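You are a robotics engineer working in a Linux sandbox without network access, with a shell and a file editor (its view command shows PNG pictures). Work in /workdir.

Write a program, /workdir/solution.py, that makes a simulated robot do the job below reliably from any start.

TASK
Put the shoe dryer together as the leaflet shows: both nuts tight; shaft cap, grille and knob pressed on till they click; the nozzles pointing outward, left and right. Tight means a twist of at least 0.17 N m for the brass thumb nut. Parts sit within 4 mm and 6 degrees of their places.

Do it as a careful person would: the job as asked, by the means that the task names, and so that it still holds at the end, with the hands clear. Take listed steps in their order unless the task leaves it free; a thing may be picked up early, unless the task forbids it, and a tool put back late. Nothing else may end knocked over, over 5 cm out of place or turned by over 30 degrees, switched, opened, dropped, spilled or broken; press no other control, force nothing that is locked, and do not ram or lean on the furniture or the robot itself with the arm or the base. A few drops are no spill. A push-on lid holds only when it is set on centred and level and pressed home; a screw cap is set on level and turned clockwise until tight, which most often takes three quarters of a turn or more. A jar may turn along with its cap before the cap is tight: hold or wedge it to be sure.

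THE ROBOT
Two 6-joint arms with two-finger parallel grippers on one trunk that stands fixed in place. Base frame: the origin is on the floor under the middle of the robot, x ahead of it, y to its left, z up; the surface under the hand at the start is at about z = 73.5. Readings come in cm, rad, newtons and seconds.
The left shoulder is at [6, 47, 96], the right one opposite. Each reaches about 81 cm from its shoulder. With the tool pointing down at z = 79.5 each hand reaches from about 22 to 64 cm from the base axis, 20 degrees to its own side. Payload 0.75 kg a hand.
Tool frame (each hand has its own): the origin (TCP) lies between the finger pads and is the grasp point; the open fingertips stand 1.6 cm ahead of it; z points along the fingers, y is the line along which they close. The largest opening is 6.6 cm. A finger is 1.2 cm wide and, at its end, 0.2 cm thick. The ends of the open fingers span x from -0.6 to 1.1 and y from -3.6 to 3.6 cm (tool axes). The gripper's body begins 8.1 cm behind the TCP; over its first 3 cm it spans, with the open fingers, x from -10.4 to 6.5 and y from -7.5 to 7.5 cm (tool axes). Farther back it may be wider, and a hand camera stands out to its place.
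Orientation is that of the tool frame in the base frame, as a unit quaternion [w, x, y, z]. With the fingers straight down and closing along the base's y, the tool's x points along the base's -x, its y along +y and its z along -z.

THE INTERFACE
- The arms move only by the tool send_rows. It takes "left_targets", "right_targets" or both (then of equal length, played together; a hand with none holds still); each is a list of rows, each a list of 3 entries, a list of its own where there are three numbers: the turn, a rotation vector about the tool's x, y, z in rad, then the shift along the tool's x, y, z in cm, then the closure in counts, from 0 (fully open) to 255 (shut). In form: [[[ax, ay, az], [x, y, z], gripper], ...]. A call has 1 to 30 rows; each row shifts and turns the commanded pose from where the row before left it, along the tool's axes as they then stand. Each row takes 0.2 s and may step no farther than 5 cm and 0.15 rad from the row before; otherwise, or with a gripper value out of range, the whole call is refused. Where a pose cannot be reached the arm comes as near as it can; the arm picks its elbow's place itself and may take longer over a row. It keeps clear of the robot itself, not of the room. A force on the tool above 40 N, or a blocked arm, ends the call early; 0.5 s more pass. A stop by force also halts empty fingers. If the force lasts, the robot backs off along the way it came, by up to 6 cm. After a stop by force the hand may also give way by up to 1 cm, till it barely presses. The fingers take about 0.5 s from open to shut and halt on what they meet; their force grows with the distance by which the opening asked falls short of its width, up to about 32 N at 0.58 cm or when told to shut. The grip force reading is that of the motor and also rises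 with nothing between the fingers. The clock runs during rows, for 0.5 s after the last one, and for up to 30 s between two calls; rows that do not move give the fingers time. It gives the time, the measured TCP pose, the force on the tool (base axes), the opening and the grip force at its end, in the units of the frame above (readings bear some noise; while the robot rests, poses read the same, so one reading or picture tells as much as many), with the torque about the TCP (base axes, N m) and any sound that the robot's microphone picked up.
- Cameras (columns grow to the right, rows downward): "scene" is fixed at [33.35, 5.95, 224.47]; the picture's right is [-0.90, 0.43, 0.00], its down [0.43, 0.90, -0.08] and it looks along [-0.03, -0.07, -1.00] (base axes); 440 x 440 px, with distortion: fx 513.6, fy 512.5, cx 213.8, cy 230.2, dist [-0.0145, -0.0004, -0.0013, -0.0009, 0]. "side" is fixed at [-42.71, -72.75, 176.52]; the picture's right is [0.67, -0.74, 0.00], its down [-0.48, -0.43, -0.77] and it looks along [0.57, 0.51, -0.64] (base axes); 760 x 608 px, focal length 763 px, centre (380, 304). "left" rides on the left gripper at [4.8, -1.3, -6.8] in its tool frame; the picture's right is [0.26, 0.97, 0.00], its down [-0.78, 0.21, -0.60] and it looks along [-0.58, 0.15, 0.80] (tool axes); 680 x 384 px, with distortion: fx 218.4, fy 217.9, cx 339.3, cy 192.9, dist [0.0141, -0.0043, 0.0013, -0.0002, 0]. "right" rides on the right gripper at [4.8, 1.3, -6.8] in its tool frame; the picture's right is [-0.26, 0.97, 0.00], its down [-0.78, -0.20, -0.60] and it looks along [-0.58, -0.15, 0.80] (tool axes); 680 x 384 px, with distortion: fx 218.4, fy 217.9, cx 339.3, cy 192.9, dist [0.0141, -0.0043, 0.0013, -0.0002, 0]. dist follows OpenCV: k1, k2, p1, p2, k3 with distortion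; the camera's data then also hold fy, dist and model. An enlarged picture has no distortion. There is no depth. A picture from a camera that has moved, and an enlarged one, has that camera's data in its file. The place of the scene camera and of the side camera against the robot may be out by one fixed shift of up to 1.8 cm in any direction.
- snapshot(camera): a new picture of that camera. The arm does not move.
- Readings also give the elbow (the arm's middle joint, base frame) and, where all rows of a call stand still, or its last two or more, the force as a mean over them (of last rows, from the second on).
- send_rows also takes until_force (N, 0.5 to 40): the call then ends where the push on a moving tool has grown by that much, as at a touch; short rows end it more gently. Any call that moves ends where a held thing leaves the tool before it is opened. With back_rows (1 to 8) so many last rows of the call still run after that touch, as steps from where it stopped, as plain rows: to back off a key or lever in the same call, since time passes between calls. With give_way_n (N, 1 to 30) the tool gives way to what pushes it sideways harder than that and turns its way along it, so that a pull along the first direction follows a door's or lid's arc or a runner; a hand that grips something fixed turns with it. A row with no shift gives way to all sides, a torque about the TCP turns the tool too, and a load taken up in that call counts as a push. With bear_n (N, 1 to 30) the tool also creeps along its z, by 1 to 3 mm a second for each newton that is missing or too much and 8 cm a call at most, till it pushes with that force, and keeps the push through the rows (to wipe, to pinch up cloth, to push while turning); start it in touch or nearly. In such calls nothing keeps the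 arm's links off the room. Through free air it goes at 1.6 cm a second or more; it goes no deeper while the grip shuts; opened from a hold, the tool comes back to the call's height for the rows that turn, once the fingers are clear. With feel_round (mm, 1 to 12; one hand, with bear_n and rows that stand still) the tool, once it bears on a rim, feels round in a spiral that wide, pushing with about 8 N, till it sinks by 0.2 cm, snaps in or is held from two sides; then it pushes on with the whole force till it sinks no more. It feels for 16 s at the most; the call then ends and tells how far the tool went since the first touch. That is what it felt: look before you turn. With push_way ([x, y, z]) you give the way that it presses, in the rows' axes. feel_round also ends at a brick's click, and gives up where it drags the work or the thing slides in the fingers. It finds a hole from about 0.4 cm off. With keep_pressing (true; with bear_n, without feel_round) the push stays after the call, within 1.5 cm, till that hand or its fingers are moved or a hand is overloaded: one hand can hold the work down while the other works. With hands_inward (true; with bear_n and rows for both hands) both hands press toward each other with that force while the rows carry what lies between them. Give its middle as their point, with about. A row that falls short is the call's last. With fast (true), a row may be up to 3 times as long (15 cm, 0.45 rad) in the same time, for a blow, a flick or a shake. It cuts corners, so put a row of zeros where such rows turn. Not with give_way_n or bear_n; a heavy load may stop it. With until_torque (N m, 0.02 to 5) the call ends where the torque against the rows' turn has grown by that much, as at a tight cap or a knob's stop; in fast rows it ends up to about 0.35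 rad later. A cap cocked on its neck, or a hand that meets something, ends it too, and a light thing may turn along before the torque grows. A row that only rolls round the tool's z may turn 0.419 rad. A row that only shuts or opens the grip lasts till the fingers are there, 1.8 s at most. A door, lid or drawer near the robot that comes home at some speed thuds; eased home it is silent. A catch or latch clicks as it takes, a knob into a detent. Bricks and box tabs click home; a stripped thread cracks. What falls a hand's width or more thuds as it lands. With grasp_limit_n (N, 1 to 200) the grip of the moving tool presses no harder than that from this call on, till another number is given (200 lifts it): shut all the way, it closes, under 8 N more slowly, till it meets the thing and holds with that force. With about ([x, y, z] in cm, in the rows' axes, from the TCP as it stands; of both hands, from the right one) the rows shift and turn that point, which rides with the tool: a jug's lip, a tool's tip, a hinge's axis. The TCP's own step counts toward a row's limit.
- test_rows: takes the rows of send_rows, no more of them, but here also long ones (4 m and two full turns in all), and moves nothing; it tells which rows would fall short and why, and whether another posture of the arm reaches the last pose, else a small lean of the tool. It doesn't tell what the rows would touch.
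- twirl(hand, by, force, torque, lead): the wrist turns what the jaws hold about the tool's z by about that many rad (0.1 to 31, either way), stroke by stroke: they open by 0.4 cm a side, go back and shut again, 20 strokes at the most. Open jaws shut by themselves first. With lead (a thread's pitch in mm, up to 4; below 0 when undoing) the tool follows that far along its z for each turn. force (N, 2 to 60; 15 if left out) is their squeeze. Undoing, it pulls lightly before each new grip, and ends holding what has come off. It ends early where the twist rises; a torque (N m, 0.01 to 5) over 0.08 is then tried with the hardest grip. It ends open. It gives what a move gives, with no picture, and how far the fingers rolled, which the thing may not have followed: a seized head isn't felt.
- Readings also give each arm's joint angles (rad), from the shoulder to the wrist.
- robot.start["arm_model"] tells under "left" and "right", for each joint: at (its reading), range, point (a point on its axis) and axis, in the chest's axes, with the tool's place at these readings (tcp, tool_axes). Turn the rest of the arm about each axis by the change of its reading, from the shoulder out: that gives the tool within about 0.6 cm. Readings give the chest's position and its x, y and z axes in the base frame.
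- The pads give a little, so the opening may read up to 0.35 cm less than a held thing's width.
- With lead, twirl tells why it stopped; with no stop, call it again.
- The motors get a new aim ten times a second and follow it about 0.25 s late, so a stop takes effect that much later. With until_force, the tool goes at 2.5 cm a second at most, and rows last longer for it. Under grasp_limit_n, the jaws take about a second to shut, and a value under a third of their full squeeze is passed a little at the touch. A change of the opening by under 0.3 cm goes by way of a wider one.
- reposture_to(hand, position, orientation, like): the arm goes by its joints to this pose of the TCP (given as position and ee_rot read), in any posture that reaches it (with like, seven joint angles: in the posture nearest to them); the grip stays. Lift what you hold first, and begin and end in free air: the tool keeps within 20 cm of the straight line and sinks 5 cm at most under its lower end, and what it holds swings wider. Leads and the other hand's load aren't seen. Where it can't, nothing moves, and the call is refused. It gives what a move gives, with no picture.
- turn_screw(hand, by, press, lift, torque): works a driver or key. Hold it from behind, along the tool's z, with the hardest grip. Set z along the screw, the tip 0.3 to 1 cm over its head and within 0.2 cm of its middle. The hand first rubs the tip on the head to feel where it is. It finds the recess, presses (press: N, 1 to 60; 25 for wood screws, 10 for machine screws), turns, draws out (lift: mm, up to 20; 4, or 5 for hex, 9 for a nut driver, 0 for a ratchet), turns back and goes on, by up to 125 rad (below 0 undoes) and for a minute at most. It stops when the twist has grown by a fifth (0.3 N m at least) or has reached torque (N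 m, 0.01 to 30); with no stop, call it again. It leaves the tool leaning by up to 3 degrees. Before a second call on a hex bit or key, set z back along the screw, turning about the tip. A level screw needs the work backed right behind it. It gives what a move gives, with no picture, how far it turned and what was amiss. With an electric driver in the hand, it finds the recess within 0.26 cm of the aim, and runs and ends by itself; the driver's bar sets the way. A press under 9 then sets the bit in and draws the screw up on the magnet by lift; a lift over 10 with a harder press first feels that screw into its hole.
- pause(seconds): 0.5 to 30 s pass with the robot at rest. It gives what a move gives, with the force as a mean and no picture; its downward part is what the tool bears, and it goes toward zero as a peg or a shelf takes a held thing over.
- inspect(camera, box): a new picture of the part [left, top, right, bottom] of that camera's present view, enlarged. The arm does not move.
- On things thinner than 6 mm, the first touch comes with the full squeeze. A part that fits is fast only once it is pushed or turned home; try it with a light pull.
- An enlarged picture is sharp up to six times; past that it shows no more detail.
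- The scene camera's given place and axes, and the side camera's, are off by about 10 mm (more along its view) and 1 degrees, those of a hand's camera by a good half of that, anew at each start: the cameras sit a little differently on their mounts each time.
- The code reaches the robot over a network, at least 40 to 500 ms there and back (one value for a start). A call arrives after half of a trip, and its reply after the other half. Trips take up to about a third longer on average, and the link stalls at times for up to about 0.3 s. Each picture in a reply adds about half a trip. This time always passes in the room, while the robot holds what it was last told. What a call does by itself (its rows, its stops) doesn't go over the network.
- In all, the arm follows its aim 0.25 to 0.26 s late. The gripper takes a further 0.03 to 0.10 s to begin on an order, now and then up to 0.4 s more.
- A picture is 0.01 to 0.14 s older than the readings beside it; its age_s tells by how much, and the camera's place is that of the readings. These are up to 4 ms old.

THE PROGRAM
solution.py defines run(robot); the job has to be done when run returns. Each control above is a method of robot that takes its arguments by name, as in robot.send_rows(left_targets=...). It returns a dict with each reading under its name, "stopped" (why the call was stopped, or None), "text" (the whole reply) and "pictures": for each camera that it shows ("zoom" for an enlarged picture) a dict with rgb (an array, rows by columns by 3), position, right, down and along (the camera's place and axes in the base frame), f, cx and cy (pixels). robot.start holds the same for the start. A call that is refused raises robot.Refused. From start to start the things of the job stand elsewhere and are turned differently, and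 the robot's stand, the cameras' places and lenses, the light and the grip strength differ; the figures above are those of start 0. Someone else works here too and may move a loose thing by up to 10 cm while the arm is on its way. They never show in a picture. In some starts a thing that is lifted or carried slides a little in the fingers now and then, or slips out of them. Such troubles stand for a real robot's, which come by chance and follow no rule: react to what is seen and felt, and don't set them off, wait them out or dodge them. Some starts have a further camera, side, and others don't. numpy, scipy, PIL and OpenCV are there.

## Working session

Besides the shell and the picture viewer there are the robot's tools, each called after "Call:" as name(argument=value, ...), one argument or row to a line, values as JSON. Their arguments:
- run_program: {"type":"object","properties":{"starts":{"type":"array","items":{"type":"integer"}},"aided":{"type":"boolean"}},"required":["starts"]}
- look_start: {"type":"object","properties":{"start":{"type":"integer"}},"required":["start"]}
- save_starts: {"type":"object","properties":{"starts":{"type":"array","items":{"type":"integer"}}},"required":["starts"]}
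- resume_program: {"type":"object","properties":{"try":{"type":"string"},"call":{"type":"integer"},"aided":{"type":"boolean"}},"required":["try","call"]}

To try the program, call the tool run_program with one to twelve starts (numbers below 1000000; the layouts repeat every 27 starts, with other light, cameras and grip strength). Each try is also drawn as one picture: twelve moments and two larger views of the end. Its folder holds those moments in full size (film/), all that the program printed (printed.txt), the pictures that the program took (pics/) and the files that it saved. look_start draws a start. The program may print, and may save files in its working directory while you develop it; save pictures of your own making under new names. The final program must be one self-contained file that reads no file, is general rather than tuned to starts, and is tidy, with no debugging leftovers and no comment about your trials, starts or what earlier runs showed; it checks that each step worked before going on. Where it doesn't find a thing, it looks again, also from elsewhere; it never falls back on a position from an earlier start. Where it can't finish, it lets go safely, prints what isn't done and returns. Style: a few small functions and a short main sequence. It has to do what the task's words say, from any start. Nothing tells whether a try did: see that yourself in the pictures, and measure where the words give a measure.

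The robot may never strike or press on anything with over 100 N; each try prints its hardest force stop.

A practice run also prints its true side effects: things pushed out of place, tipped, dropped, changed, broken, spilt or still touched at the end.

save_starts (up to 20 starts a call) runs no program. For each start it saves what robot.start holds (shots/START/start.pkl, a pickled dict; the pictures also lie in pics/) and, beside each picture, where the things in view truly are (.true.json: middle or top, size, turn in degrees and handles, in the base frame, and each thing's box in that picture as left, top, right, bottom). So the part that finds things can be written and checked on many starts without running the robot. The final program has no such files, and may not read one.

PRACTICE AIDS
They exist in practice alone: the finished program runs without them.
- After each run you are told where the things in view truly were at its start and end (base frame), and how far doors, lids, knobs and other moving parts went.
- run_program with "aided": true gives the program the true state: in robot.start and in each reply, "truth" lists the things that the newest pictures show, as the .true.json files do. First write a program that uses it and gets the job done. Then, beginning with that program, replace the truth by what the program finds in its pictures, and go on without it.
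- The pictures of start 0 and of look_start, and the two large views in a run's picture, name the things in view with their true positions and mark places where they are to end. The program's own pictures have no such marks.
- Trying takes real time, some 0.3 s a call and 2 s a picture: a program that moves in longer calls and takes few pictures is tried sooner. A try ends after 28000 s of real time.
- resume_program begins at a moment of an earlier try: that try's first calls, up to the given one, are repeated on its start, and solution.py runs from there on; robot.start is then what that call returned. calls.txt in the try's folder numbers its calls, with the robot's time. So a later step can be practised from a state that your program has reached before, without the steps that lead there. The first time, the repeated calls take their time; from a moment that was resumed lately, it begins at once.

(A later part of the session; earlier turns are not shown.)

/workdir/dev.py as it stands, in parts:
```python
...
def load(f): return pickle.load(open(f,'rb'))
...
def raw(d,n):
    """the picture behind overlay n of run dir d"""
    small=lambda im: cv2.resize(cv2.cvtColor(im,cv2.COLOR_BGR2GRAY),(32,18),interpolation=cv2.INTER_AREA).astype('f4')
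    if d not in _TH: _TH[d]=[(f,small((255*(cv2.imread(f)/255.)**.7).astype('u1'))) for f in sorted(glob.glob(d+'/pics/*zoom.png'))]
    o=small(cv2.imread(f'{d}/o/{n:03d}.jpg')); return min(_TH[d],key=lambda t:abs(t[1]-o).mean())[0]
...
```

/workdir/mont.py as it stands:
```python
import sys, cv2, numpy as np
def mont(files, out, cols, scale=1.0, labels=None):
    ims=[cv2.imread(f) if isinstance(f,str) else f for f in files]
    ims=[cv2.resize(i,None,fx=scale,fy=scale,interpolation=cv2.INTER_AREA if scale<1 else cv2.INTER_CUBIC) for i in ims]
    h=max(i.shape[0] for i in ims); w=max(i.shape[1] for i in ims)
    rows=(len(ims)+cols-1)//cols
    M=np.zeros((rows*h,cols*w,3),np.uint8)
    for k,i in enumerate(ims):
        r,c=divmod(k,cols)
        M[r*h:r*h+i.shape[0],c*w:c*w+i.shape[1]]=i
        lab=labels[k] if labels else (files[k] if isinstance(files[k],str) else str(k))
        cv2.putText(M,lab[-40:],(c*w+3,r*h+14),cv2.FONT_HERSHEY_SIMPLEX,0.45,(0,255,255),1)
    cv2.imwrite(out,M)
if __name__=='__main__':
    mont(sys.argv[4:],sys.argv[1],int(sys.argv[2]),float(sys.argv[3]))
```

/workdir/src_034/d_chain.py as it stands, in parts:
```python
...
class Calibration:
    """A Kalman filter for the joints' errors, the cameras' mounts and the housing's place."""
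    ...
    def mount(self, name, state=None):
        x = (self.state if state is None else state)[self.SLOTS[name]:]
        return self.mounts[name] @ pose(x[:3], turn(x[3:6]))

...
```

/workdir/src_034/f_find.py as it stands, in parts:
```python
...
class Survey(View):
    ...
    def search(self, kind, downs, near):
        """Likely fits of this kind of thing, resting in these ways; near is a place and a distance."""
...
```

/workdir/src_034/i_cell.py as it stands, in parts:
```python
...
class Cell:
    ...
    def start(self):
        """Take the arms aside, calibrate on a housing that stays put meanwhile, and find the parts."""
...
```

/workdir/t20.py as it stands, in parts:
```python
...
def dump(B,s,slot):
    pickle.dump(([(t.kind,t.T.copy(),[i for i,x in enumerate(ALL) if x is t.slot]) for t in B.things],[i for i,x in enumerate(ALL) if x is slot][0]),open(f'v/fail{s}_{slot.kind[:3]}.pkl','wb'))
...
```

```bash
cd /workdir && cat src/e_arm.py dev.py build.py exp/common.py exp/full.py q4.py
```

```text
# ---------------------------------------------------------------- moving and looking

OPEN = 6.6
STIFFNESS = np.array([300, 320, 170, 65, 65, 65]) * 100
STRIDE = np.array([3.5, 3.5, 4, 4, 4, 5.5]) * DEG


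class Trouble(Exception):
    """A step that did not work out; lost is a thing whose place is no longer known."""

    def __init__(self, text, lost=None):
        super().__init__(text)
        self.lost = lost


def closure_for(width):
    return round(255 * float(np.clip(1 - width / OPEN, 0, 1)))


def steps_between(a, b, size):
    count = max(1, math.ceil(np.max(np.abs(b - a) / size)))
    return [a + (b - a) * k / count for k in range(1, count + 1)]


def line(start, end, spacing):
    step = offset(end, start)
    count = max(1, math.ceil(norm(step[:3]) / spacing), math.ceil(norm(step[3:]) / 0.14))
    return [nudged(start, step * k / count, start[:3, 3]) for k in range(1, count + 1)]


def zoom_box(view, middle, radius):
    """The part of a view that holds a ball, or None where enlarging gains little."""
    half = max(radius * view.f / max(view.local(middle)[2], 1), view.size[1] / 12) * view.size / view.size[1]
    if half[1] > 0.4 * view.size[1]:
        return None
    at = np.clip(view.pixels(middle), half, view.size - 1 - half)
    return [int(v) for v in np.round(np.r_[at - half, at + half])]


class Arm:
    """One arm. Poses given to it and by it are true ones; joint angles are as read."""

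    def __init__(self, robot, side, calibration, bench):
        self.robot, self.side, self.calibration, self.bench = robot, side, calibration, bench
        self.chain, self.lens = calibration.chains[side], robot.start["pictures"][side]
        self.lag, self.stiction = np.zeros(6), np.array([0.13, 1.2, 0.3, 0.15, 0.22, 0.15]) * DEG
        self.closure, self.load, self.held, self.match, self.balks, self.snapped = 0, None, None, 0.0, 0, False
        self.note(robot.start)

    def note(self, reply):
        self.reply = reply
        self.q = self.chain.joints(read_pose(reply, self.side))
        self.width = reply[self.side + "_grip_width"]
        self.force = np.array(reply[self.side + "_contact_force"])
        self.twist = -np.dot(reply[self.side + "_moment"], self.chain.tool(self.q)[:3, 2])
        for sound in re.findall("snap|click|pop", " ".join(re.findall("heard:.*", reply["text"]))):
            self.snapped = sound != "pop"
            self.bench.hear(self.snapped, self.tool()[:3, 3])
        if self.load:
            self.load.T = self.tool() @ self.held

    def calm(self):
        """The upward force that is read now, as far as friction can account for it."""
        return min(self.force[2], 3)

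    def tool(self, q=None):
        q = self.q if q is None else q
        return self.chain.tool(q + self.calibration.errors(self.side, q))

    def joints_for(self, T):
        q = self.chain.joints(T)
        return q - self.calibration.errors(self.side, q - self.calibration.errors(self.side, q))

    def send(self, aims, **options):
        """Send the commanded poses that follow the present one as rows."""
        rows, last = [], self.chain.tool(self.q + self.lag)
        for aim in aims:
            for T in line(last, aim, 4.5):
                step, last = inv(last) @ T, T
                rows.append([turn_of(step[:3, :3]).tolist(), step[:3, 3].tolist(), self.closure])
        for k in range(0, len(rows), 30):
            if self.play_rows(rows[k:k + 30], **options):
                break
        return self.reply["stopped"]

    def play_rows(self, rows, **options):
        self.note(self.robot.send_rows(**{self.side + "_targets": rows}, **options))
        if self.load and self.width < min(0.7 * GRIPS[self.load.kind].width - 0.4, 2.0):
            thing, self.load, self.lag = self.load, None, np.zeros(6)
            raise Trouble(f"the {thing.kind} is not in the fingers", thing)
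        return self.reply["stopped"]

    def play(self, q):
        """How far each joint's aim has to lead before friction lets it follow."""
        lever = norm(self.chain.links(q)[1][:2] - self.chain.shoulder[:2])
        return self.stiction * (1, 0.23 + 0.0154 * lever, 1, 1, 1, 1)

    def follow(self, path, **options):
        """Go through these joint angles, leading each joint by its play."""
        lag, last, run, aims = self.lag, self.q, np.zeros(6), [self.chain.tool(self.q + self.lag)]
        for q in path:
            run, play = np.where(run * (q - last) >= 0, run, 0) + q - last, self.play(q)
            lag = lag.clip(-play, play)
            lag = lag + (np.sign(run) * play - lag) * np.clip(abs(run) / (0.12 * DEG) - 0.3, 0, 1)
            aims.append(self.chain.tool(q + lag))
            last = q
        stopped = self.send(aims[1:], **options)
        if stopped and "row's line" not in self.reply["text"]:
            self.lag = np.zeros(6)
        elif stopped:
            way = unit(aims[-1][:3, 3] - aims[-2][:3, 3])
            here = self.chain.tool(self.q)[:3, 3]
            aim = min(aims[1:], key=lambda T: norm(T[:3, 3] - here))
            self.lag = self.chain.joints(shifted(aim, way * (way @ (here - aim[:3, 3])))) - self.q
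        else:
            reversed_ = (abs(run) > 1.5 * DEG) & (self.lag * np.sign(run) < -0.6 * play)
            self.stiction += 0.15 * reversed_ * np.clip((last - self.q) * np.sign(run), -self.stiction, 0.5 * DEG)
            self.lag = np.where(abs(run) > DEG, lag, np.clip(last + lag - self.q, -play, play))
        return stopped

    def lead(self, change):
        """Change the joints' aims by this much."""
        aim = self.q + self.lag + change
        self.lag = np.zeros(6) if self.send([self.chain.tool(aim)]) else aim - self.q

    def nudge(self, step, pivot):
        self.lead(self.joints_for(nudged(self.tool(), step, pivot)) - self.joints_for(self.tool()))

    def bear(self, force, point):
        """One step toward bearing on a point of the tool with this force and no other."""
        self.lead(0.7 * self.chain.levers(self.q, point) @ (self.force - force) / STIFFNESS)

    def relax(self):
        self.lead(-self.lag)

    def glide(self, T, spacing=2.0, **options):
        return self.follow([self.joints_for(P) for P in line(self.tool(), T, spacing)], **options)

    def swing(self, T):
        return self.follow(steps_between(self.q, self.joints_for(T), STRIDE))

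    def pivoted(self, q, point, place):
        """These joint angles, with the wrist bent to bring a point of the tool over a place."""
        levers = self.chain.levers(q, point)[3:5, :2]
        return q + np.r_[0, 0, 0, np.linalg.solve(levers.T, (place - carry(self.tool(q), point))[:2]), 0]

    def sweep(self, spin, point, place, **options):
        """Turn the last joint to this angle while the wrist keeps a point of the tool over a place."""
        path = steps_between(self.q, np.r_[self.q[:5], spin], 0.131)
        return self.follow([self.pivoted(q, point, place) for q in path], **options)

    def ease(self, T, force):
        """Go straight to T unless something holds the tool back; tell how far is left."""
        for _ in range(4):
            before = norm((T - self.tool())[:3, 3])
            stopped = self.glide(T, 0.5, until_force=force)
            left = norm((T - self.tool())[:3, 3])
            print("   ease", round(before, 2), "left", round(left, 2), self.force, str(stopped)[:40])  #dbg
            if left < 0.2 or stopped and before - left < 0.25:
                break
        return left

    def grip(self, width):
        self.closure = closure_for(width)
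        self.play_rows([[[0, 0, 0], [0, 0, 0], self.closure]] * 2)

    def hulls(self, q):
        """Solids that stand for the hand and the arm."""
        elbow, wrist, tool = self.chain.links(q)
        hulls = [hull.moved(tool) for hull in finger_hulls(self.width, 0.5) + PALM_HULLS]
        for a, b in ((self.chain.shoulder, elbow), (elbow, wrist)):
            hulls += rod(5, -4, norm(b - a) + 4).moved(pose(a, between(UP, b - a))).hulls
        return hulls

    def camera(self):
        return self.calibration.camera(self.side, self.q)

    def look(self, middle=None, radius=None, kind=View):
        """The hand camera's whole view, or the enlarged part round a ball."""
        height, width = self.lens["rgb"].shape[:2]
        box = None if middle is None else zoom_box(Lens(self.lens, self.camera()), middle, radius)
        picture = self.robot.inspect(camera=self.side, box=box or [0, 0, width, height])["pictures"]["zoom"]
        fingers = finger_hulls(self.width + 0.3 * bool(self.load), 0.1)
        return kind(picture, self.camera(), [hull.moved(self.tool()) for hull in fingers])

    def find_fingers(self):
        """Measure how the camera sits on the hand."""
        for radius, reach, depths in ((99, 1.5, np.arange(-5, 6) * 0.5), (3.5, 0.2, [0])):
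            shape, tool = finger_edges(self.width), self.tool()
            view = self.look(carry(tool, (0, 0, 1)), radius)
            view.blockers = []
            fits = [locate(shape, [view], shifted(tool, d * view.camera[:3, 2]), doubt(0.6, 0.8), reach) for d in depths]
            fit = refine(shape, [view], max(fits, key=lambda f: f.score).T, tool, doubt(0.6, 0.8))
            print(self.side, "fingers", round(fit.score, 2), offset(fit.T, tool, (0, 0, 1.6))[:3])  #dbg
            if fit.score < 0.66:
                return False
            self.calibration.see_fingers(self.side, view, fit)
        return True
import sys,pickle,glob,time,os
sys.path.insert(0,'/workdir')
from mont import mont
PAR={}
def P(n,v): return PAR.setdefault(n,v)
for f in sorted(glob.glob('/workdir/src/[a-y]_*.py')): exec(compile(open(f).read(),f,'exec'))
np.set_printoptions(precision=2,suppress=True,linewidth=200)
def quat(q): return Rotation.from_quat([q[1],q[2],q[3],q[0]]).as_matrix()
def campose(p):
    u,_,v=np.linalg.svd(np.c_[p['right'],p['down'],p['along']]); return pose(p['position'],u@v)
def load(f): return pickle.load(open(f,'rb'))
def overlay(view,shape,T,col=(0,255,0),im=None,gamma=0.7):
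    if im is None: im=(255*(view.rgb[:,:,::-1]/255.)**gamma).astype('u1').copy()
    rows=view.visible(shape,T,3000)
    if len(rows):
        _,at,n=view.project(rows,T); d,s=view.nearest_edges(at,n,rows[:,6],3)
        for a,dd,ss in zip(at,d,s): cv2.circle(im,tuple(np.round(a*4).astype(int)),3,col if abs(dd)<1.5 and ss>.25 else (0,0,255),-1,cv2.LINE_AA,2)
    return im
def merge(tiles,k=3):
    f=tiles[0]['f']; n=440*k
    cx=max(t['cx'] for t in tiles); cy=max(t['cy'] for t in tiles); rgb=np.zeros((n,n,3),'u1')
    for t in tiles:
        s=f/t['f']; M=np.array([[s,0,cx-s*t['cx']],[0,s,cy-s*t['cy']]])
        cv2.warpAffine(t['rgb'],M,(n,n),rgb,cv2.INTER_LINEAR,cv2.BORDER_TRANSPARENT)
    return dict(tiles[0],rgb=rgb,f=f,cx=cx,cy=cy)
import json
def pic(f):
    p=json.load(open(f[:-4]+'.json')); p={k:(np.array(v) if isinstance(v,list) else v) for k,v in p.items()}; p['rgb']=cv2.imread(f)[:,:,::-1]; return p
def survey(s): return load(glob.glob(f'/workdir/runs/*_start{s}/survey.pkl')[0])
NAMES={'dryer housing':'housing','dryer lid':'lid','yellow fan wheel':'fan','red shaft cap':'cap','blue filter':'filter','green charcoal pot':'pot','long air tube':'long tube','short air tube':'short tube','orange nozzle':'nozzle'}
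def truths(tr):
    out={}
    for t in tr:
        if t['name'] not in NAMES: continue
        k=NAMES[t['name']]; T=flat(*t['centre'][:2],t['foot_top_z'][0],t.get('yaw',0)*DEG)
        if k=='nozzle' and t.get('tilt',0)<5: T=T@pose((-1.4,0,0))
        out[(k,)+tuple(np.round(t['centre'],0))]=(k,T,t)
    return list(out.values())
def scene_view(s):
    d=survey(s); m=merge(d['tiles']); V=View(m,campose(m)); tr=truths(d['truth'])
    H=[T for k,T,t in tr if k=='housing'][0]
    f=locate(SHAPES['housing'],[V],H,doubt([5,5,.01],[.01,.01,3]),6)
    return d,m,View(m,H@inv(f.T)@V.camera),tr
def rectify(V,T,x,y,k=20,grid=True):
    xs,ys=np.meshgrid(np.arange(-x,x,1/k),np.arange(y,-y,-1/k))
    at=V.pixels(carry(T,np.stack([xs,ys,0*xs],-1))).astype('f4')
    im=cv2.remap(V.rgb,at[...,0],at[...,1],cv2.INTER_CUBIC)[:,:,::-1].copy()
    if grid:
        for a in range(-x,x+1):
            for b in range(-y,y+1): cv2.circle(im,(int((a+x)*k),int((y-b)*k)),2 if a%5==0 and b%5==0 else 0,(0,255,0),-1)
    return im
def bench_of(s):
    th,g,tb,am,cp=load(f'/workdir/v/things{s}.pkl'); st={'arm_model':am,'chest position':cp}
    B=Bench({a:Chain(st,a) for a in SIDES}); B.things=[Thing(*t) for t in th]; B.ground,B.table=g,tb; return B
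def draw_bench(B,marks=()):
    top=B.terrain().levels[0]; im=cv2.applyColorMap((np.sqrt((top-TABLE).clip(0,30)/30)*255).astype('u1'),cv2.COLORMAP_JET); im[~B.table]//=2
    for T in marks: cv2.polylines(im,[Terrain.cells(carry(T,[(13.5,7.5,0),(-13.5,7.5,0),(-13.5,-7.5,0),(13.5,-7.5,0)]))[:,::-1].astype('i4')],True,(255,255,255))
    return im[::-1,::-1][40:440,100:850].copy()
_TH={}
def raw(d,n):
    """the picture behind overlay n of run dir d"""
    small=lambda im: cv2.resize(cv2.cvtColor(im,cv2.COLOR_BGR2GRAY),(32,18),interpolation=cv2.INTER_AREA).astype('f4')
    if d not in _TH: _TH[d]=[(f,small((255*(cv2.imread(f)/255.)**.7).astype('u1'))) for f in sorted(glob.glob(d+'/pics/*zoom.png'))]
    o=small(cv2.imread(f'{d}/o/{n:03d}.jpg')); return min(_TH[d],key=lambda t:abs(t[1]-o).mean())[0]
def show(*a): pass
"""build.py [--final] [--upto LETTER] [extra files]: concatenate src/*.py (+extras) into solution.py"""
import sys,glob,re
a=sys.argv[1:]; final='--final' in a; a=[x for x in a if x!='--final']; upto='z'
if '--upto' in a: i=a.index('--upto'); upto=a[i+1]; del a[i:i+2]
t=''.join(open(f).read() for f in [f for f in sorted(glob.glob('/workdir/src/*.py')) if f.split('/')[-1][0]<=upto]+a)
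if final: t=''.join(l for l in t.splitlines(True) if not l.rstrip().endswith('#dbg')); t=re.sub(r'\n{4,}','\n\n\n',t).rstrip()+'\n'
compile(t,'solution.py','exec'); open('/workdir/solution.py','w').write(t); print(len(t.splitlines()),'lines')


import pickle,sys,os
np.set_printoptions(precision=2,suppress=True,linewidth=200)
SHOWN=[0]; CALLS=[0]; TRUTH={}; AUDITS=[0]
NAMES={'dryer housing':'housing','dryer lid':'lid','yellow fan wheel':'fan','red shaft cap':'cap','blue filter':'filter','green charcoal pot':'pot','long air tube':'long tube','short air tube':'short tube','orange nozzle':'nozzle'}
def audit(cell,view):
    n=cell.robot.n; tr={(t['name'],)+tuple(np.round(t['centre'])):t for k in range(n-9,n+1) for t in TRUTH.get(k,[])}
    for t in tr.values():
        k=NAMES.get(t['name']); c=np.array(t['centre'])
        if k:
            d=min([norm((x.middle()-c)[:2]) for x in cell.bench.all(k)],default=99)
            if d>(1.2 if k!='nozzle' else 1.8 if t.get('tilt',0)<5 else 3.5): print('  AUDIT',k,c,t.get('tilt',0),round(d,1))
    if AUDITS[0]<3: pickle.dump(dict(pic=view.dump,camera=view.camera,truth=list(tr.values()),start={k:v for k,v in cell.robot.start.items() if k!='pictures'}),open('over%d.pkl'%AUDITS[0],'wb'))
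    AUDITS[0]+=1; show(view,*[(t.shape,t.T) for t in cell.bench.things])
def show(view,*fits):
    im=(255*(view.rgb[:,:,::-1]/255.)**0.7).astype('u1').copy()
    for shape,T in fits:
        rows=view.visible(shape,T,3000)
        if len(rows):
            _,at,n=view.project(rows,T); d,s=view.nearest_edges(at,n,rows[:,6],3)
            for a,dd,ss in zip(at,d,s): cv2.circle(im,tuple(np.round(a*4).astype(int)),3,(0,255,0) if abs(dd)<1.5 and ss>.25 else (0,0,255),-1,cv2.LINE_AA,2)
    os.makedirs('o',exist_ok=True); cv2.imwrite('o/%03d.jpg'%SHOWN[0],im); print('     [o%03d] c%d'%(SHOWN[0],CALLS[0])); SHOWN[0]+=1
class Counted:
    def __init__(s,robot,n=0): s.r,s.n,s.start,s.Refused=robot,n,robot.start,robot.Refused
    def __getattr__(s,k):
        f=getattr(s.r,k)
        def g(**kw):
            s.n+=1; CALLS[0]=s.n; r=f(**kw); s.last=r
            for t in r.get('truth',[]): TRUTH.setdefault(s.n,[]).append(t)
            for l in r['text'].splitlines():
                if any(w in l.lower() for w in('sound','click','heard','thud','short','crack')): print('    TEXT',s.n,l[:300])
            return r
        return g
def save(cell,tag):
    b=cell.bench; slots=[s for v in SLOTS.values() for s in v]
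    st=dict(n=cell.robot.n,start=cell.robot.start,cal=(cell.calibration.state,cell.calibration.cover),busy=cell.busy,ground=b.ground,table=b.table,
      things=[(t.kind,t.T,[i for i,s in enumerate(slots) if s is t.slot]) for t in b.things],
      stiction={s:a.stiction for s,a in cell.arms.items()},arms={s:(a.lag,a.closure,b.things.index(a.load) if a.load else None,a.held,a.reply) for s,a in cell.arms.items()})
    import gzip; pickle.dump(st,gzip.open(f'st_{tag}.pkl','wb',1)); print('== saved',tag,'call',cell.robot.n,flush=True)
def restore(robot,f):
    import gzip; st=pickle.load(gzip.open(f)); robot=Counted(robot,st['n']); robot.start=st['start']; cell=Cell(robot); b=cell.bench; slots=[s for v in SLOTS.values() for s in v]
    cell.calibration.state,cell.calibration.cover=st['cal']; cell.busy,b.ground,b.table=st['busy'],st['ground'],st['table']
    for k,T,i in st['things']: b.things.append(Thing(k,T)); b.things[-1].slot=slots[i[0]] if i else None
    for s,(lag,cl,ld,held,reply) in st['arms'].items():
        a=cell.arms[s]; a.lag,a.closure,a.load,a.held=lag,cl,None if ld is None else b.things[ld],held; a.note(reply)
        if 'stiction' in st: a.stiction=st['stiction'][s]
    return cell
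def logged(f):
    def run(robot):
        sys.stdout=open('log.txt','w',buffering=1)
        try: f(robot)
        except Exception:
            import traceback; traceback.print_exc(file=sys.stdout)
        finally: sys.stdout.close(); sys.stdout=sys.__stdout__
    return run
def brief(r): return ' | '.join(l for l in r['text'].splitlines() if not any(l.startswith(w) for w in('left_pos','right_pos','left_ee','right_ee','chest','left_joint','right_joint','left_elbow','right_elbow','left_mean','right_mean','left_grasp','right_grasp')))
START=int(os.getcwd().split('start')[-1]) if 'start' in os.getcwd() else -1
import time
T0=time.time(); _run=run
@logged
def run(robot): _run(Counted(robot))
import re,glob,sys,cv2,numpy as np
kind=sys.argv[1]; ims=[]
for f in sorted(sum((glob.glob('runs/%s_start*/log.txt'%r) for r in sys.argv[2:]),[])):
    L=open(f).read(); out=[]
    for b in re.findall(r'(?s)MOVE %s \w+ True.*?(?=\nMOVE|\Z)'%kind,L):
        b=b.split('Trouble')[0] if 'FINAL' not in b else b[:b.index('FINAL')+70]
        n=len(re.findall(r'\n      0 \[',b))
        if not n: continue
        pre=b[:re.search(r'\n      0 \[',b).start()]
        o=int(re.findall(r'hold .*\n +\[o(\d+)',pre)[-1]); steps=len(re.findall(r'\n      \d+ \[',b))
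        holds=re.findall(r'hold (\S+) \d+ \S+ \[(.*)\]',pre)
        out.append('%d att %d steps o%d '%(n,steps,o)+' '.join('%s/%.0f'%(s,float(v.split()[4])) for s,v in holds))
        if len(out)<3:
            im=cv2.imread(f[:-7]+'o/%03d.jpg'%o)[:,250:450].copy(); cv2.putText(im,f.split('start')[1][:-8]+' a%d s%d'%(n,steps),(2,16),0,.6,(0,255,255),2); ims.append(cv2.resize(im,(150,288),interpolation=cv2.INTER_AREA))
    print(f[5:-8],' | '.join(out))
while len(ims)%12: ims.append(ims[0]*0)
cv2.imwrite('v/a.png',np.vstack([np.hstack(ims[i:i+12]) for i in range(0,len(ims),12)]))
```

```bash
cd /workdir && sed -n 60,160p src/d_chain.py; ls runs | tail -14; ls runs/034_start182 ; ls runs/034_start182/pics | head -5; cat runs/034_start182/pics/$(ls runs/034_start182/pics | grep json | sed -n 60p); nproc; df -h . | tail -1
```

```text
    def joints(self, T):
        x, y, z = np.moveaxis(self.wrist(T), -1, 0)
        square = x * x + y * y + z * z - self.upper ** 2 - self.lower ** 2
        knee = np.arccos(np.clip(square / (2 * self.upper * self.lower), -1, 1))
        lift = np.arctan2(self.lower * np.sin(knee), self.upper + self.lower * np.cos(knee))
        swing, upper = np.arctan2(y, x), np.arctan2(np.hypot(x, y), z) - lift
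        c, s, down, out = np.cos(swing), np.sin(swing), np.cos(upper + knee), np.sin(upper + knee)
        forearm = np.stack([c * down, s * down, -out, -s, c, 0 * c, c * out, s * out, down], -1)
        M = forearm.reshape(*np.shape(c), 3, 3) @ T[..., :3, :3]
        return np.stack([swing, upper - self.bend, knee + self.bend, np.arctan2(M[..., 1, 2], M[..., 0, 2]),
                         np.arccos(np.clip(M[..., 2, 2], -1, 1)), np.arctan2(M[..., 2, 1], -M[..., 2, 0])], -1)

    def forearm(self, T):
        """Points along the underside of the forearm."""
        q = self.joints(T)
        swing, drop = q[..., None, 0], q[..., None, 1] + self.bend
        elbow = self.upper * np.stack([np.cos(swing) * np.sin(drop), np.sin(swing) * np.sin(drop), np.cos(drop)], -1)
        return self.shoulder - 4 * UP + elbow + np.linspace(0, 1, 7)[:, None] * (self.wrist(T)[..., None, :] - elbow)

    def strain(self, T):
        """How awkward a pose is for the arm: infinite where it is out of reach."""
        q, far = self.joints(T), norm(self.wrist(T), axis=-1)
        room = np.minimum(q - JOINTS_LOW, JOINTS_HIGH - q).min(-1)
        cost = 0.6 * np.maximum(far - 57, 0) + 0.1 * np.maximum(25 - far, 0)
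        cost += 6 * np.maximum(0.3 - room, 0) + 60 * np.maximum(0.05 - room, 0)
        return np.where((room > 0) & (far < REACH), cost, np.inf)


class Calibration:
    """A Kalman filter for the joints' errors, the cameras' mounts and the housing's place."""

    SLOTS = {"left": 0, "right": 15, "scene": 30}

    def __init__(self, start):
        self.chains = {side: Chain(start, side) for side in SIDES}
        self.mounts = {name: camera_pose(picture) for name, picture in start["pictures"].items()}
        for side in SIDES:
            self.mounts[side] = inv(read_pose(start, side)) @ self.mounts[side]
        self.forget()

    def forget(self):
        arm = np.r_[0.6, 0.6, 0.9, np.array([0.7] * 3 + [1.3, 0.7, 0.7, 3.2, 2.5, 4.5, 0.4, 0.5, 0.4]) * DEG]
        fixed = [1.2] * 3 + [1.2 * DEG] * 3
        self.state, self.cover = np.zeros(39), np.diag(np.r_[arm, arm, fixed, 9, 9, 1] ** 2)
        self.cover[[6, 9, 21, 24], [9, 6, 24, 21]] = -0.7 * arm[6] * arm[9]
        self.settled = False

    def errors(self, side, q, state=None):
        """How far the joints truly lie from their readings: zero errors and sag."""
        x = (self.state if state is None else state)[self.SLOTS[side] + 6:]
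        pitch = q[1] + q[2]
        sag = (0, x[6] * math.sin(q[1] + 0.2), x[7] * math.sin(pitch), 0, x[8] * math.sin(pitch + q[4]), 0)
        return x[:6] + sag

    def mount(self, name, state=None):
        x = (self.state if state is None else state)[self.SLOTS[name]:]
        return self.mounts[name] @ pose(x[:3], turn(x[3:6]))

    def camera(self, name, q=None, state=None):
        if name not in SIDES:
            return self.mount(name, state)
        return self.chains[name].tool(q + self.errors(name, q, state)) @ self.mount(name, state)

    def housing(self, state=None):
        x, y, yaw = (self.state if state is None else state)[-3:]
        return flat(x, y, TABLE + FEET, yaw)

    def doubt_housing(self, shift, yaw, T=None):
        if T is not None:
            self.state[-3:] = *T[:2, 3], yaw_of(T)
        self.cover[-3:, -3:] += np.diag([shift ** 2, shift ** 2, yaw ** 2])

    def update(self, miss, cover, most=np.inf):
        """Take in a measurement whose miss(state) should be zero, unless it is too unlikely."""
        x = self.state.copy()
        for _ in range(2):
            here = miss(x)
            J = np.array([miss(x + d) - here for d in np.eye(len(x)) * 1e-5]).T / 1e-5
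            news, spread = J @ (x - self.state) - here, J @ self.cover @ J.T + cover
            surprise = math.sqrt(news @ np.linalg.solve(spread, news))
            gain = self.cover @ J.T @ inv(spread + cover * max(0, surprise - 3.5) ** 2)
            x = self.state + gain @ news
        if surprise < most:
            self.state, self.cover = x, self.cover - gain @ J @ self.cover
        return surprise < most

    def see_housing(self, name, q, view, fit):
        """Take in a sighting of the housing; once all is settled, one that does not fit means that it has slid."""
        def miss(x):
            return offset(self.camera(name, q, x) @ inv(view.camera) @ fit.T, self.housing(x), fit.middle)

        cover = 4 * fit.cover + inv(doubt(0.04, 0.12))
        if not self.update(miss, cover, 4 if self.settled else np.inf):
            self.doubt_housing(1.0, 3 * DEG)
            self.update(miss, cover)

    def see_fingers(self, side, view, fit):
        seen = inv(view.camera) @ fit.T
        self.update(lambda x: offset(self.mount(side, x) @ seen, np.eye(4), fit.middle),
                    4 * fit.cover + inv(doubt(0.02, 0.15)))
033_start98
033_start99
034_start103
034_start163
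034_start165
034_start166
034_start170
034_start171
034_start173
034_start181
034_start182
034_start186
034_start188
034_start99
calls.txt
film
film.png
log.txt
o
over0.pkl
over1.pkl
over2.pkl
pics
printed.txt
solution.py
st_survey.pkl
000_left.json
000_left.png
000_right.json
000_right.png
000_scene.json
{"position": [37.85, 2.82, 90.94], "right": [0.9449, -0.3241, -0.0457], "down": [-0.2619, -0.8325, 0.4882], "along": [-0.1963, -0.4493, -0.8716], "f": 218.1, "cx": 338.8, "cy": 194.2, "age_s": 0.09}2
/dev/vda        252G  6.3G   75G   8% /
```

```bash
cd /workdir && python q4.py filter 034; grep -n "MOVE filter" -A45 runs/034_start182/log.txt | sed -n 1,75p | cut -c1-170
```

```text
034_start103 1 att 25 steps o42 0.53/-1 0.59/0 0.62/0 | 1 att 5 steps o54 0.52/-1 0.62/-0 0.62/1
034_start163 1 att 27 steps o50 0.57/-1 0.6/-0 0.56/0 | 1 att 8 steps o62 0.66/-1 0.6/0 0.63/-0 | 1 att 11 steps o74 0.55/-1 0.61/1 0.6/-0
034_start165 1 att 13 steps o53 0.54/-0 0.57/0 0.57/0 | 1 att 11 steps o65 0.51/-1 0.53/-1 0.59/-4 | 1 att 8 steps o77 0.56/-0 0.57/0 0.57/-0
034_start166 1 att 3 steps o35 0.52/0 0.66/2 0.69/0 | 1 att 13 steps o47 0.58/0 0.6/0 0.55/0
034_start170 1 att 12 steps o40 0.67/0 0.62/-0 0.56/-1 | 1 att 9 steps o52 0.64/-0 0.59/0 0.59/0
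034_start171 1 att 11 steps o50 0.51/0 0.54/-0 0.53/-0 | 1 att 14 steps o62 0.57/-0 0.59/0 0.59/0
034_start173 1 att 10 steps o50 0.57/-1 0.49/0 0.51/0 | 1 att 13 steps o62 0.58/-0 0.62/-2 0.64/-0 | 1 att 9 steps o74 0.57/-1 0.51/0 0.52/0
034_start181 1 att 11 steps o35 0.69/-0 0.69/0 0.7/-0 | 1 att 9 steps o47 0.7/0 0.72/-0 0.71/-0
034_start182 5 att 49 steps o54 0.45/-20 0.51/19 0.51/-1 | 5 att 67 steps o93 0.58/1 0.52/2 0.51/2 | 4 att 94 steps o134 0.47/3 0.51/-0 0.46/0 | 3 att 41 steps o165 0.58/-0 0.49/0 0.52/0 | 7 att 120 steps o190 0.61/-3 0.55/-0 0.55/0
034_start186 1 att 8 steps o72 0.58/1 0.52/-2 0.54/-0 | 1 att 11 steps o84 0.51/-0 0.57/0 0.57/0
034_start188 1 att 20 steps o40 0.59/-1 0.66/0 0.66/-0 | 1 att 11 steps o58 0.64/-0 0.65/0 0.67/-0 | 1 att 17 steps o70 0.58/-0 0.64/-0 0.64/-0
034_start99 5 att 35 steps o65 0.51/0 0.47/-0 0.47/3 | 1 att 9 steps o115 0.51/-1 0.5/0 0.5/0
220:MOVE filter left True 7.0 [31.1  42.02 78.95] [-0.12  0.04 -0.99] [36.55 -3.51 74.3 ]
221-  travel right [ 24. -66. 106.] risk 1.3 37
222-  travel left [31.55 41.88 83.8 ] risk 1.1 32
223-  track filter 0.6 116 0.6 [ 0.01 -0.15  0.01] [ 0.11 -0.04 -2.83]
224-     [o048] c209
225-  track filter 0.56 160 0.56 [-0.01 -0.04  0.01] [-0.09  0.04  0.25]
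226-     [o049] c211
227-   ease 1.36 left 0.04 [ 0.9 -0.4  2.3] None
228-  at pick [ 0.02 -0.02  0.03]
229-  hold 0.45 189 0.72 [ -1.39   0.06  -0.29  -1.49 -19.98  -0.75]
230-     [o050] c217
231-  travel left [35.78 -3.52 84.89] risk 1.0 25
232-  housing 0.52 346 [-0.01  0.04 -0.1 ] [ 0.42  0.44 -0.45]
233-     [o051] c220
234-  hold 0.51 201 0.72 [ 1.3   0.08 -0.02 -0.69 18.92  0.39]
235-     [o052] c221
236-  seat 0.52 320 [0.05 0.02 0.01] load off [  1.25  -0.05   5.63  -0.58 -19.59  -1.47]
237-     [o053] c221
238-  hold 0.51 200 0.72 [-0.05 -0.16 -0.25  1.01 -0.75 -0.57]
239-     [o054] c223
240-  seat 0.65 263 [ 0.03 -0.07  0.05] load off [0.1  0.63 3.59 1.23 0.82 0.99]
241-     [o055] c223
242-      0 [0.1  0.63] 0.79 [-4.1  7.6  0.1] [-1.23 -0.82 -0.99] [0. 0.]
243-      1 [0.18 0.23] 0.76 [-3.   6.2 -0.3] [-1.12 -1.17 -1.09] [0. 0.]
244-      2 [-0.01  0.12] 0.61 [-2.2  3.3  0.8] [-1.24 -1.16 -0.99] [0. 0.]
245-      3 [ 0.12 -0.14] 0.58 [ 1.2 -1.7  3.8] [-0.67 -0.74 -0.71] [0. 0.]
246-      4 [ 0.12 -0.11] 0.5 [ 2.  -5.2  9.5] [-0.68 -0.4  -0.37] [0. 0.]
247-      5 [-0.05 -0.06] 0.3 [ 2.3 -8.1  7.6] [-0.7  -0.51 -0.14] [0. 0.]
248-      6 [-0.1  -0.02] 0.22 [ 3.2 -6.3  7. ] [-0.82 -0.5  -0.15] [0.   0.04]
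249-  hold 0.49 201 0.72 [-0.12  0.2  -0.14 -0.97 -0.6  -0.37]
250-     [o056] c230
251-   lower [-0.   -0.    3.13] [ 3.2 -6.3  7. ]
252-   press 6 3.1 [-1.4  0.6  8.7] [ 0.15 -0.54  1.34 -0.05 -1.69 -0.47]
253-   press 8 3.13 [-4.1  8.1 -0.6] [ 0.05 -0.43  1.17 -0.23 -1.3  -0.34]
254-   press 10 3.06 [ 2.1 -5.9  6.3] [ 0.01  0.53  2.58 -0.11 -0.69 -0.3 ]
255-   press 12 2.62 [ 1.5 -2.1  7.5] [ 0.13  0.76  1.81 -0.04 -1.01 -0.06]
256-  hold 0.58 234 0.73 [ 0.95 -0.27 -0.51  0.98 12.75  0.99]
257-     [o057] c235
258-   in 3.26 [-0.19 -0.    0.98]
259-  housing 0.68 312 [-0.01 -0.07  0.07] [-0.12  0.2   0.08]
260-     [o058] c237
261-  hold 0.51 247 0.72 [ 0.11  0.02  0.05  0.01  1.38 -0.57]
262-     [o059] c238
263-  seat 0.68 309 [-0.01 -0.    0.02] load off [  0.17   0.14   5.45   0.87 -11.8   -0.08]
264-     [o060] c238
265-  hold 0.47 248 0.72 [ 0.02  0.02  0.24  0.21  0.46 -0.57]
--
382:MOVE filter right True 3.9 [36.16 -3.55 79.86] [ 0.02 -0.03 -1.  ] [36.73 -3.51 74.3 ]
383-  travel right [36.1  -3.44 84.36] risk 1.1 31
384-  track filter 0.55 239 0.55 [ 0.31  0.06 -0.12] [2.   1.04 0.  ]
385-     [o086] c334
386-  track filter 0.57 228 0.57 [-0.    0.02 -0.43] [-0.05 -0.24 -0.1 ]
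387-     [o087] c336
388-  track filter 0.62 232 0.62 [ 0.11 -0.04  0.12] [-0.04 -0.9  -0.11]
389-     [o088] c338
390-   ease 2.1 left 0.42 [-3.1 -5.   1.3] None
391-   ease 0.42 left 0.24 [ 0.3  2.3 -1.3] None
392-   ease 0.24 left 0.18 [ 4.2  5.6 -2. ] None
393-  at pick [0.09 0.15 0.07]
394-  hold 0.58 211 0.7 [ 0.11 -0.17 -0.05  2.46  0.85 -0.06]
395-     [o089] c346
396-  travel right [36.41 -3.29 85.02] risk 0.5 8
397-  housing 0.69 612 [ 0.05 -0.05  0.04] [ 0.24  0.6  -0.03]
398-     [o090] c348
399-  hold 0.52 237 0.7 [ 0.25  0.01 -0.2  -0.51  1.88  0.88]
400-     [o091] c349
401-  seat 0.69 557 [-0.01 -0.02  0.  ] load off [ 0.21  0.3   6.44  0.05 -2.21 -0.77]
402-     [o092] c349
403-  hold 0.51 243 0.7 [ 0.3   0.01 -0.22 -0.24  2.22  0.35]
404-     [o093] c351
405-  seat 0.75 482 [-0.   -0.04 -0.08] load off [ 0.24  0.    3.82 -0.29 -2.18 -0.63]
406-     [o094] c351
407-      0 [0.24 0.  ] 1.02 [ 0.5 -1.3  1.2] [0.29 2.18 0.63] [0. 0.]
408-      1 [ 0.14 -0.17] 0.55 [-1.6 -3.3  2. ] [0.63 1.49 0.62] [0. 0.]
409-      2 [ 0.15 -0.17] 0.52 [-2.1 -5.   2.6] [0.75 1.37 0.62] [0. 0.]
```

```bash
cd /workdir && cat > t60.py <<'EOF'
from dev import *
import gzip
data=[]
for d in sorted(glob.glob('runs/034_start*')):
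    st=pickle.load(gzip.open(d+'/st_survey.pkl')); cal=Calibration(st['start']); cal.state,cal.cover=st['cal']
    L=open(d+'/log.txt').read()
    for m in re.finditer(r'(?s)MOVE filter (\w+) \w+ \S+ \[.*?\] \[(.*?)\].*?(?=\nMOVE|\Z)',L):
        b=m.group(0).split('Trouble')[0]; side=m.group(1); lean=math.degrees(math.acos(min(1,-float(m.group(2).split()[2]))))
        k=re.search(r'\n      0 \[',b); first=len(re.findall(r'hold .*\n +\[o(\d+)',b[:k.start()] if k else b))
        os_=[int(x) for x in re.findall(r'hold .*\n +\[o(\d+)',b)]
        if os_: data.append(dict(d=d,side=side,lean=lean,first=first,os=os_,files=[raw(d,o) for o in os_],mount=cal.mount(side)))
        print(d,side,round(lean),first,os_)
pickle.dump(data,open('v/filters.pkl','wb'))
EOF
python t60.py
```

```text
runs/034_start103 left 37 3 [38, 40, 42, 44, 45]
runs/034_start103 left 30 3 [50, 52, 54, 56, 57]
runs/034_start163 left 30 3 [46, 48, 50, 52, 53]
runs/034_start163 right 0 3 [58, 60, 62, 64, 65]
runs/034_start163 left 30 3 [70, 72, 74, 76, 77]
runs/034_start165 left 0 3 [49, 51, 53, 55, 56]
runs/034_start165 right 30 3 [61, 63, 65, 67, 68]
runs/034_start165 left 0 3 [73, 75, 77, 79, 80]
runs/034_start166 left 30 3 [31, 33, 35, 37, 38]
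runs/034_start166 left 22 3 [43, 45, 47, 49, 50]
runs/034_start170 left 30 3 [36, 38, 40, 42, 43]
runs/034_start170 left 0 3 [48, 50, 52, 54, 55]
runs/034_start171 left 8 3 [46, 48, 50, 52, 53]
runs/034_start171 left 0 3 [58, 60, 62, 64, 65]
runs/034_start173 left 37 3 [46, 48, 50, 52, 53]
runs/034_start173 right 0 3 [58, 60, 62, 64, 65]
runs/034_start173 left 37 3 [70, 72, 74, 76, 77]
runs/034_start181 left 0 3 [31, 33, 35, 37, 38]
runs/034_start181 left 0 3 [43, 45, 47, 49, 50]
runs/034_start182 left 8 3 [50, 52, 54, 56, 57, 59, 61, 64, 66, 68, 69, 71, 73, 76, 78, 80, 81]
runs/034_start182 right 0 3 [89, 91, 93, 96, 98, 101, 103, 106, 108, 110, 111, 113, 115, 118]
runs/034_start182 right 0 0 []
runs/034_start182 left 8 3 [130, 132, 134, 137, 139, 142, 144, 146, 147, 149, 151, 154]
runs/034_start182 left 37 3 [161, 163, 165, 167, 169, 171, 174, 176, 178, 179]
runs/034_start182 right 24 3 [186, 188, 190, 192, 193, 195, 197, 200, 202, 205, 207, 210, 212, 215, 217, 220, 222]
runs/034_start182 right 0 0 []
runs/034_start186 left 37 3 [68, 70, 72, 74, 75]
runs/034_start186 left 0 3 [80, 82, 84, 86, 87]
runs/034_start188 left 37 3 [36, 38, 40, 42, 44, 46]
runs/034_start188 left 44 3 [54, 56, 58, 60, 61]
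runs/034_start188 left 14 3 [66, 68, 70, 72, 73]
runs/034_start99 left 8 3 [61, 63, 65, 68, 70, 72, 74, 76, 78, 80, 82, 84, 86, 89, 91, 93, 94]
runs/034_start99 left 0 3 [111, 113, 115, 117, 118]
```

```bash
cd /workdir && rm -f v/a.png && cat > t61.py <<'EOF'
from dev import *
data=load('v/filters.pkl'); ims=[]
for x in data:
    if x['d'].endswith(('182','99')) or x['d'].endswith(('181','171')):
        im=cv2.imread(x['files'][2]); im=(255*(im/255.)**.7).astype('u1')[:,230:450].copy(); cv2.putText(im,x['d'][-3:]+' %d %s'%(x['lean'],x['side']),(2,16),0,.6,(0,255,255),2); ims.append(im)
while len(ims)%6: ims.append(ims[0]*0)
cv2.imwrite('v/a.png',np.vstack([np.hstack(ims[i:i+6]) for i in range(0,len(ims),6)]))
EOF
python t61.py
```

```text
(no output)
```

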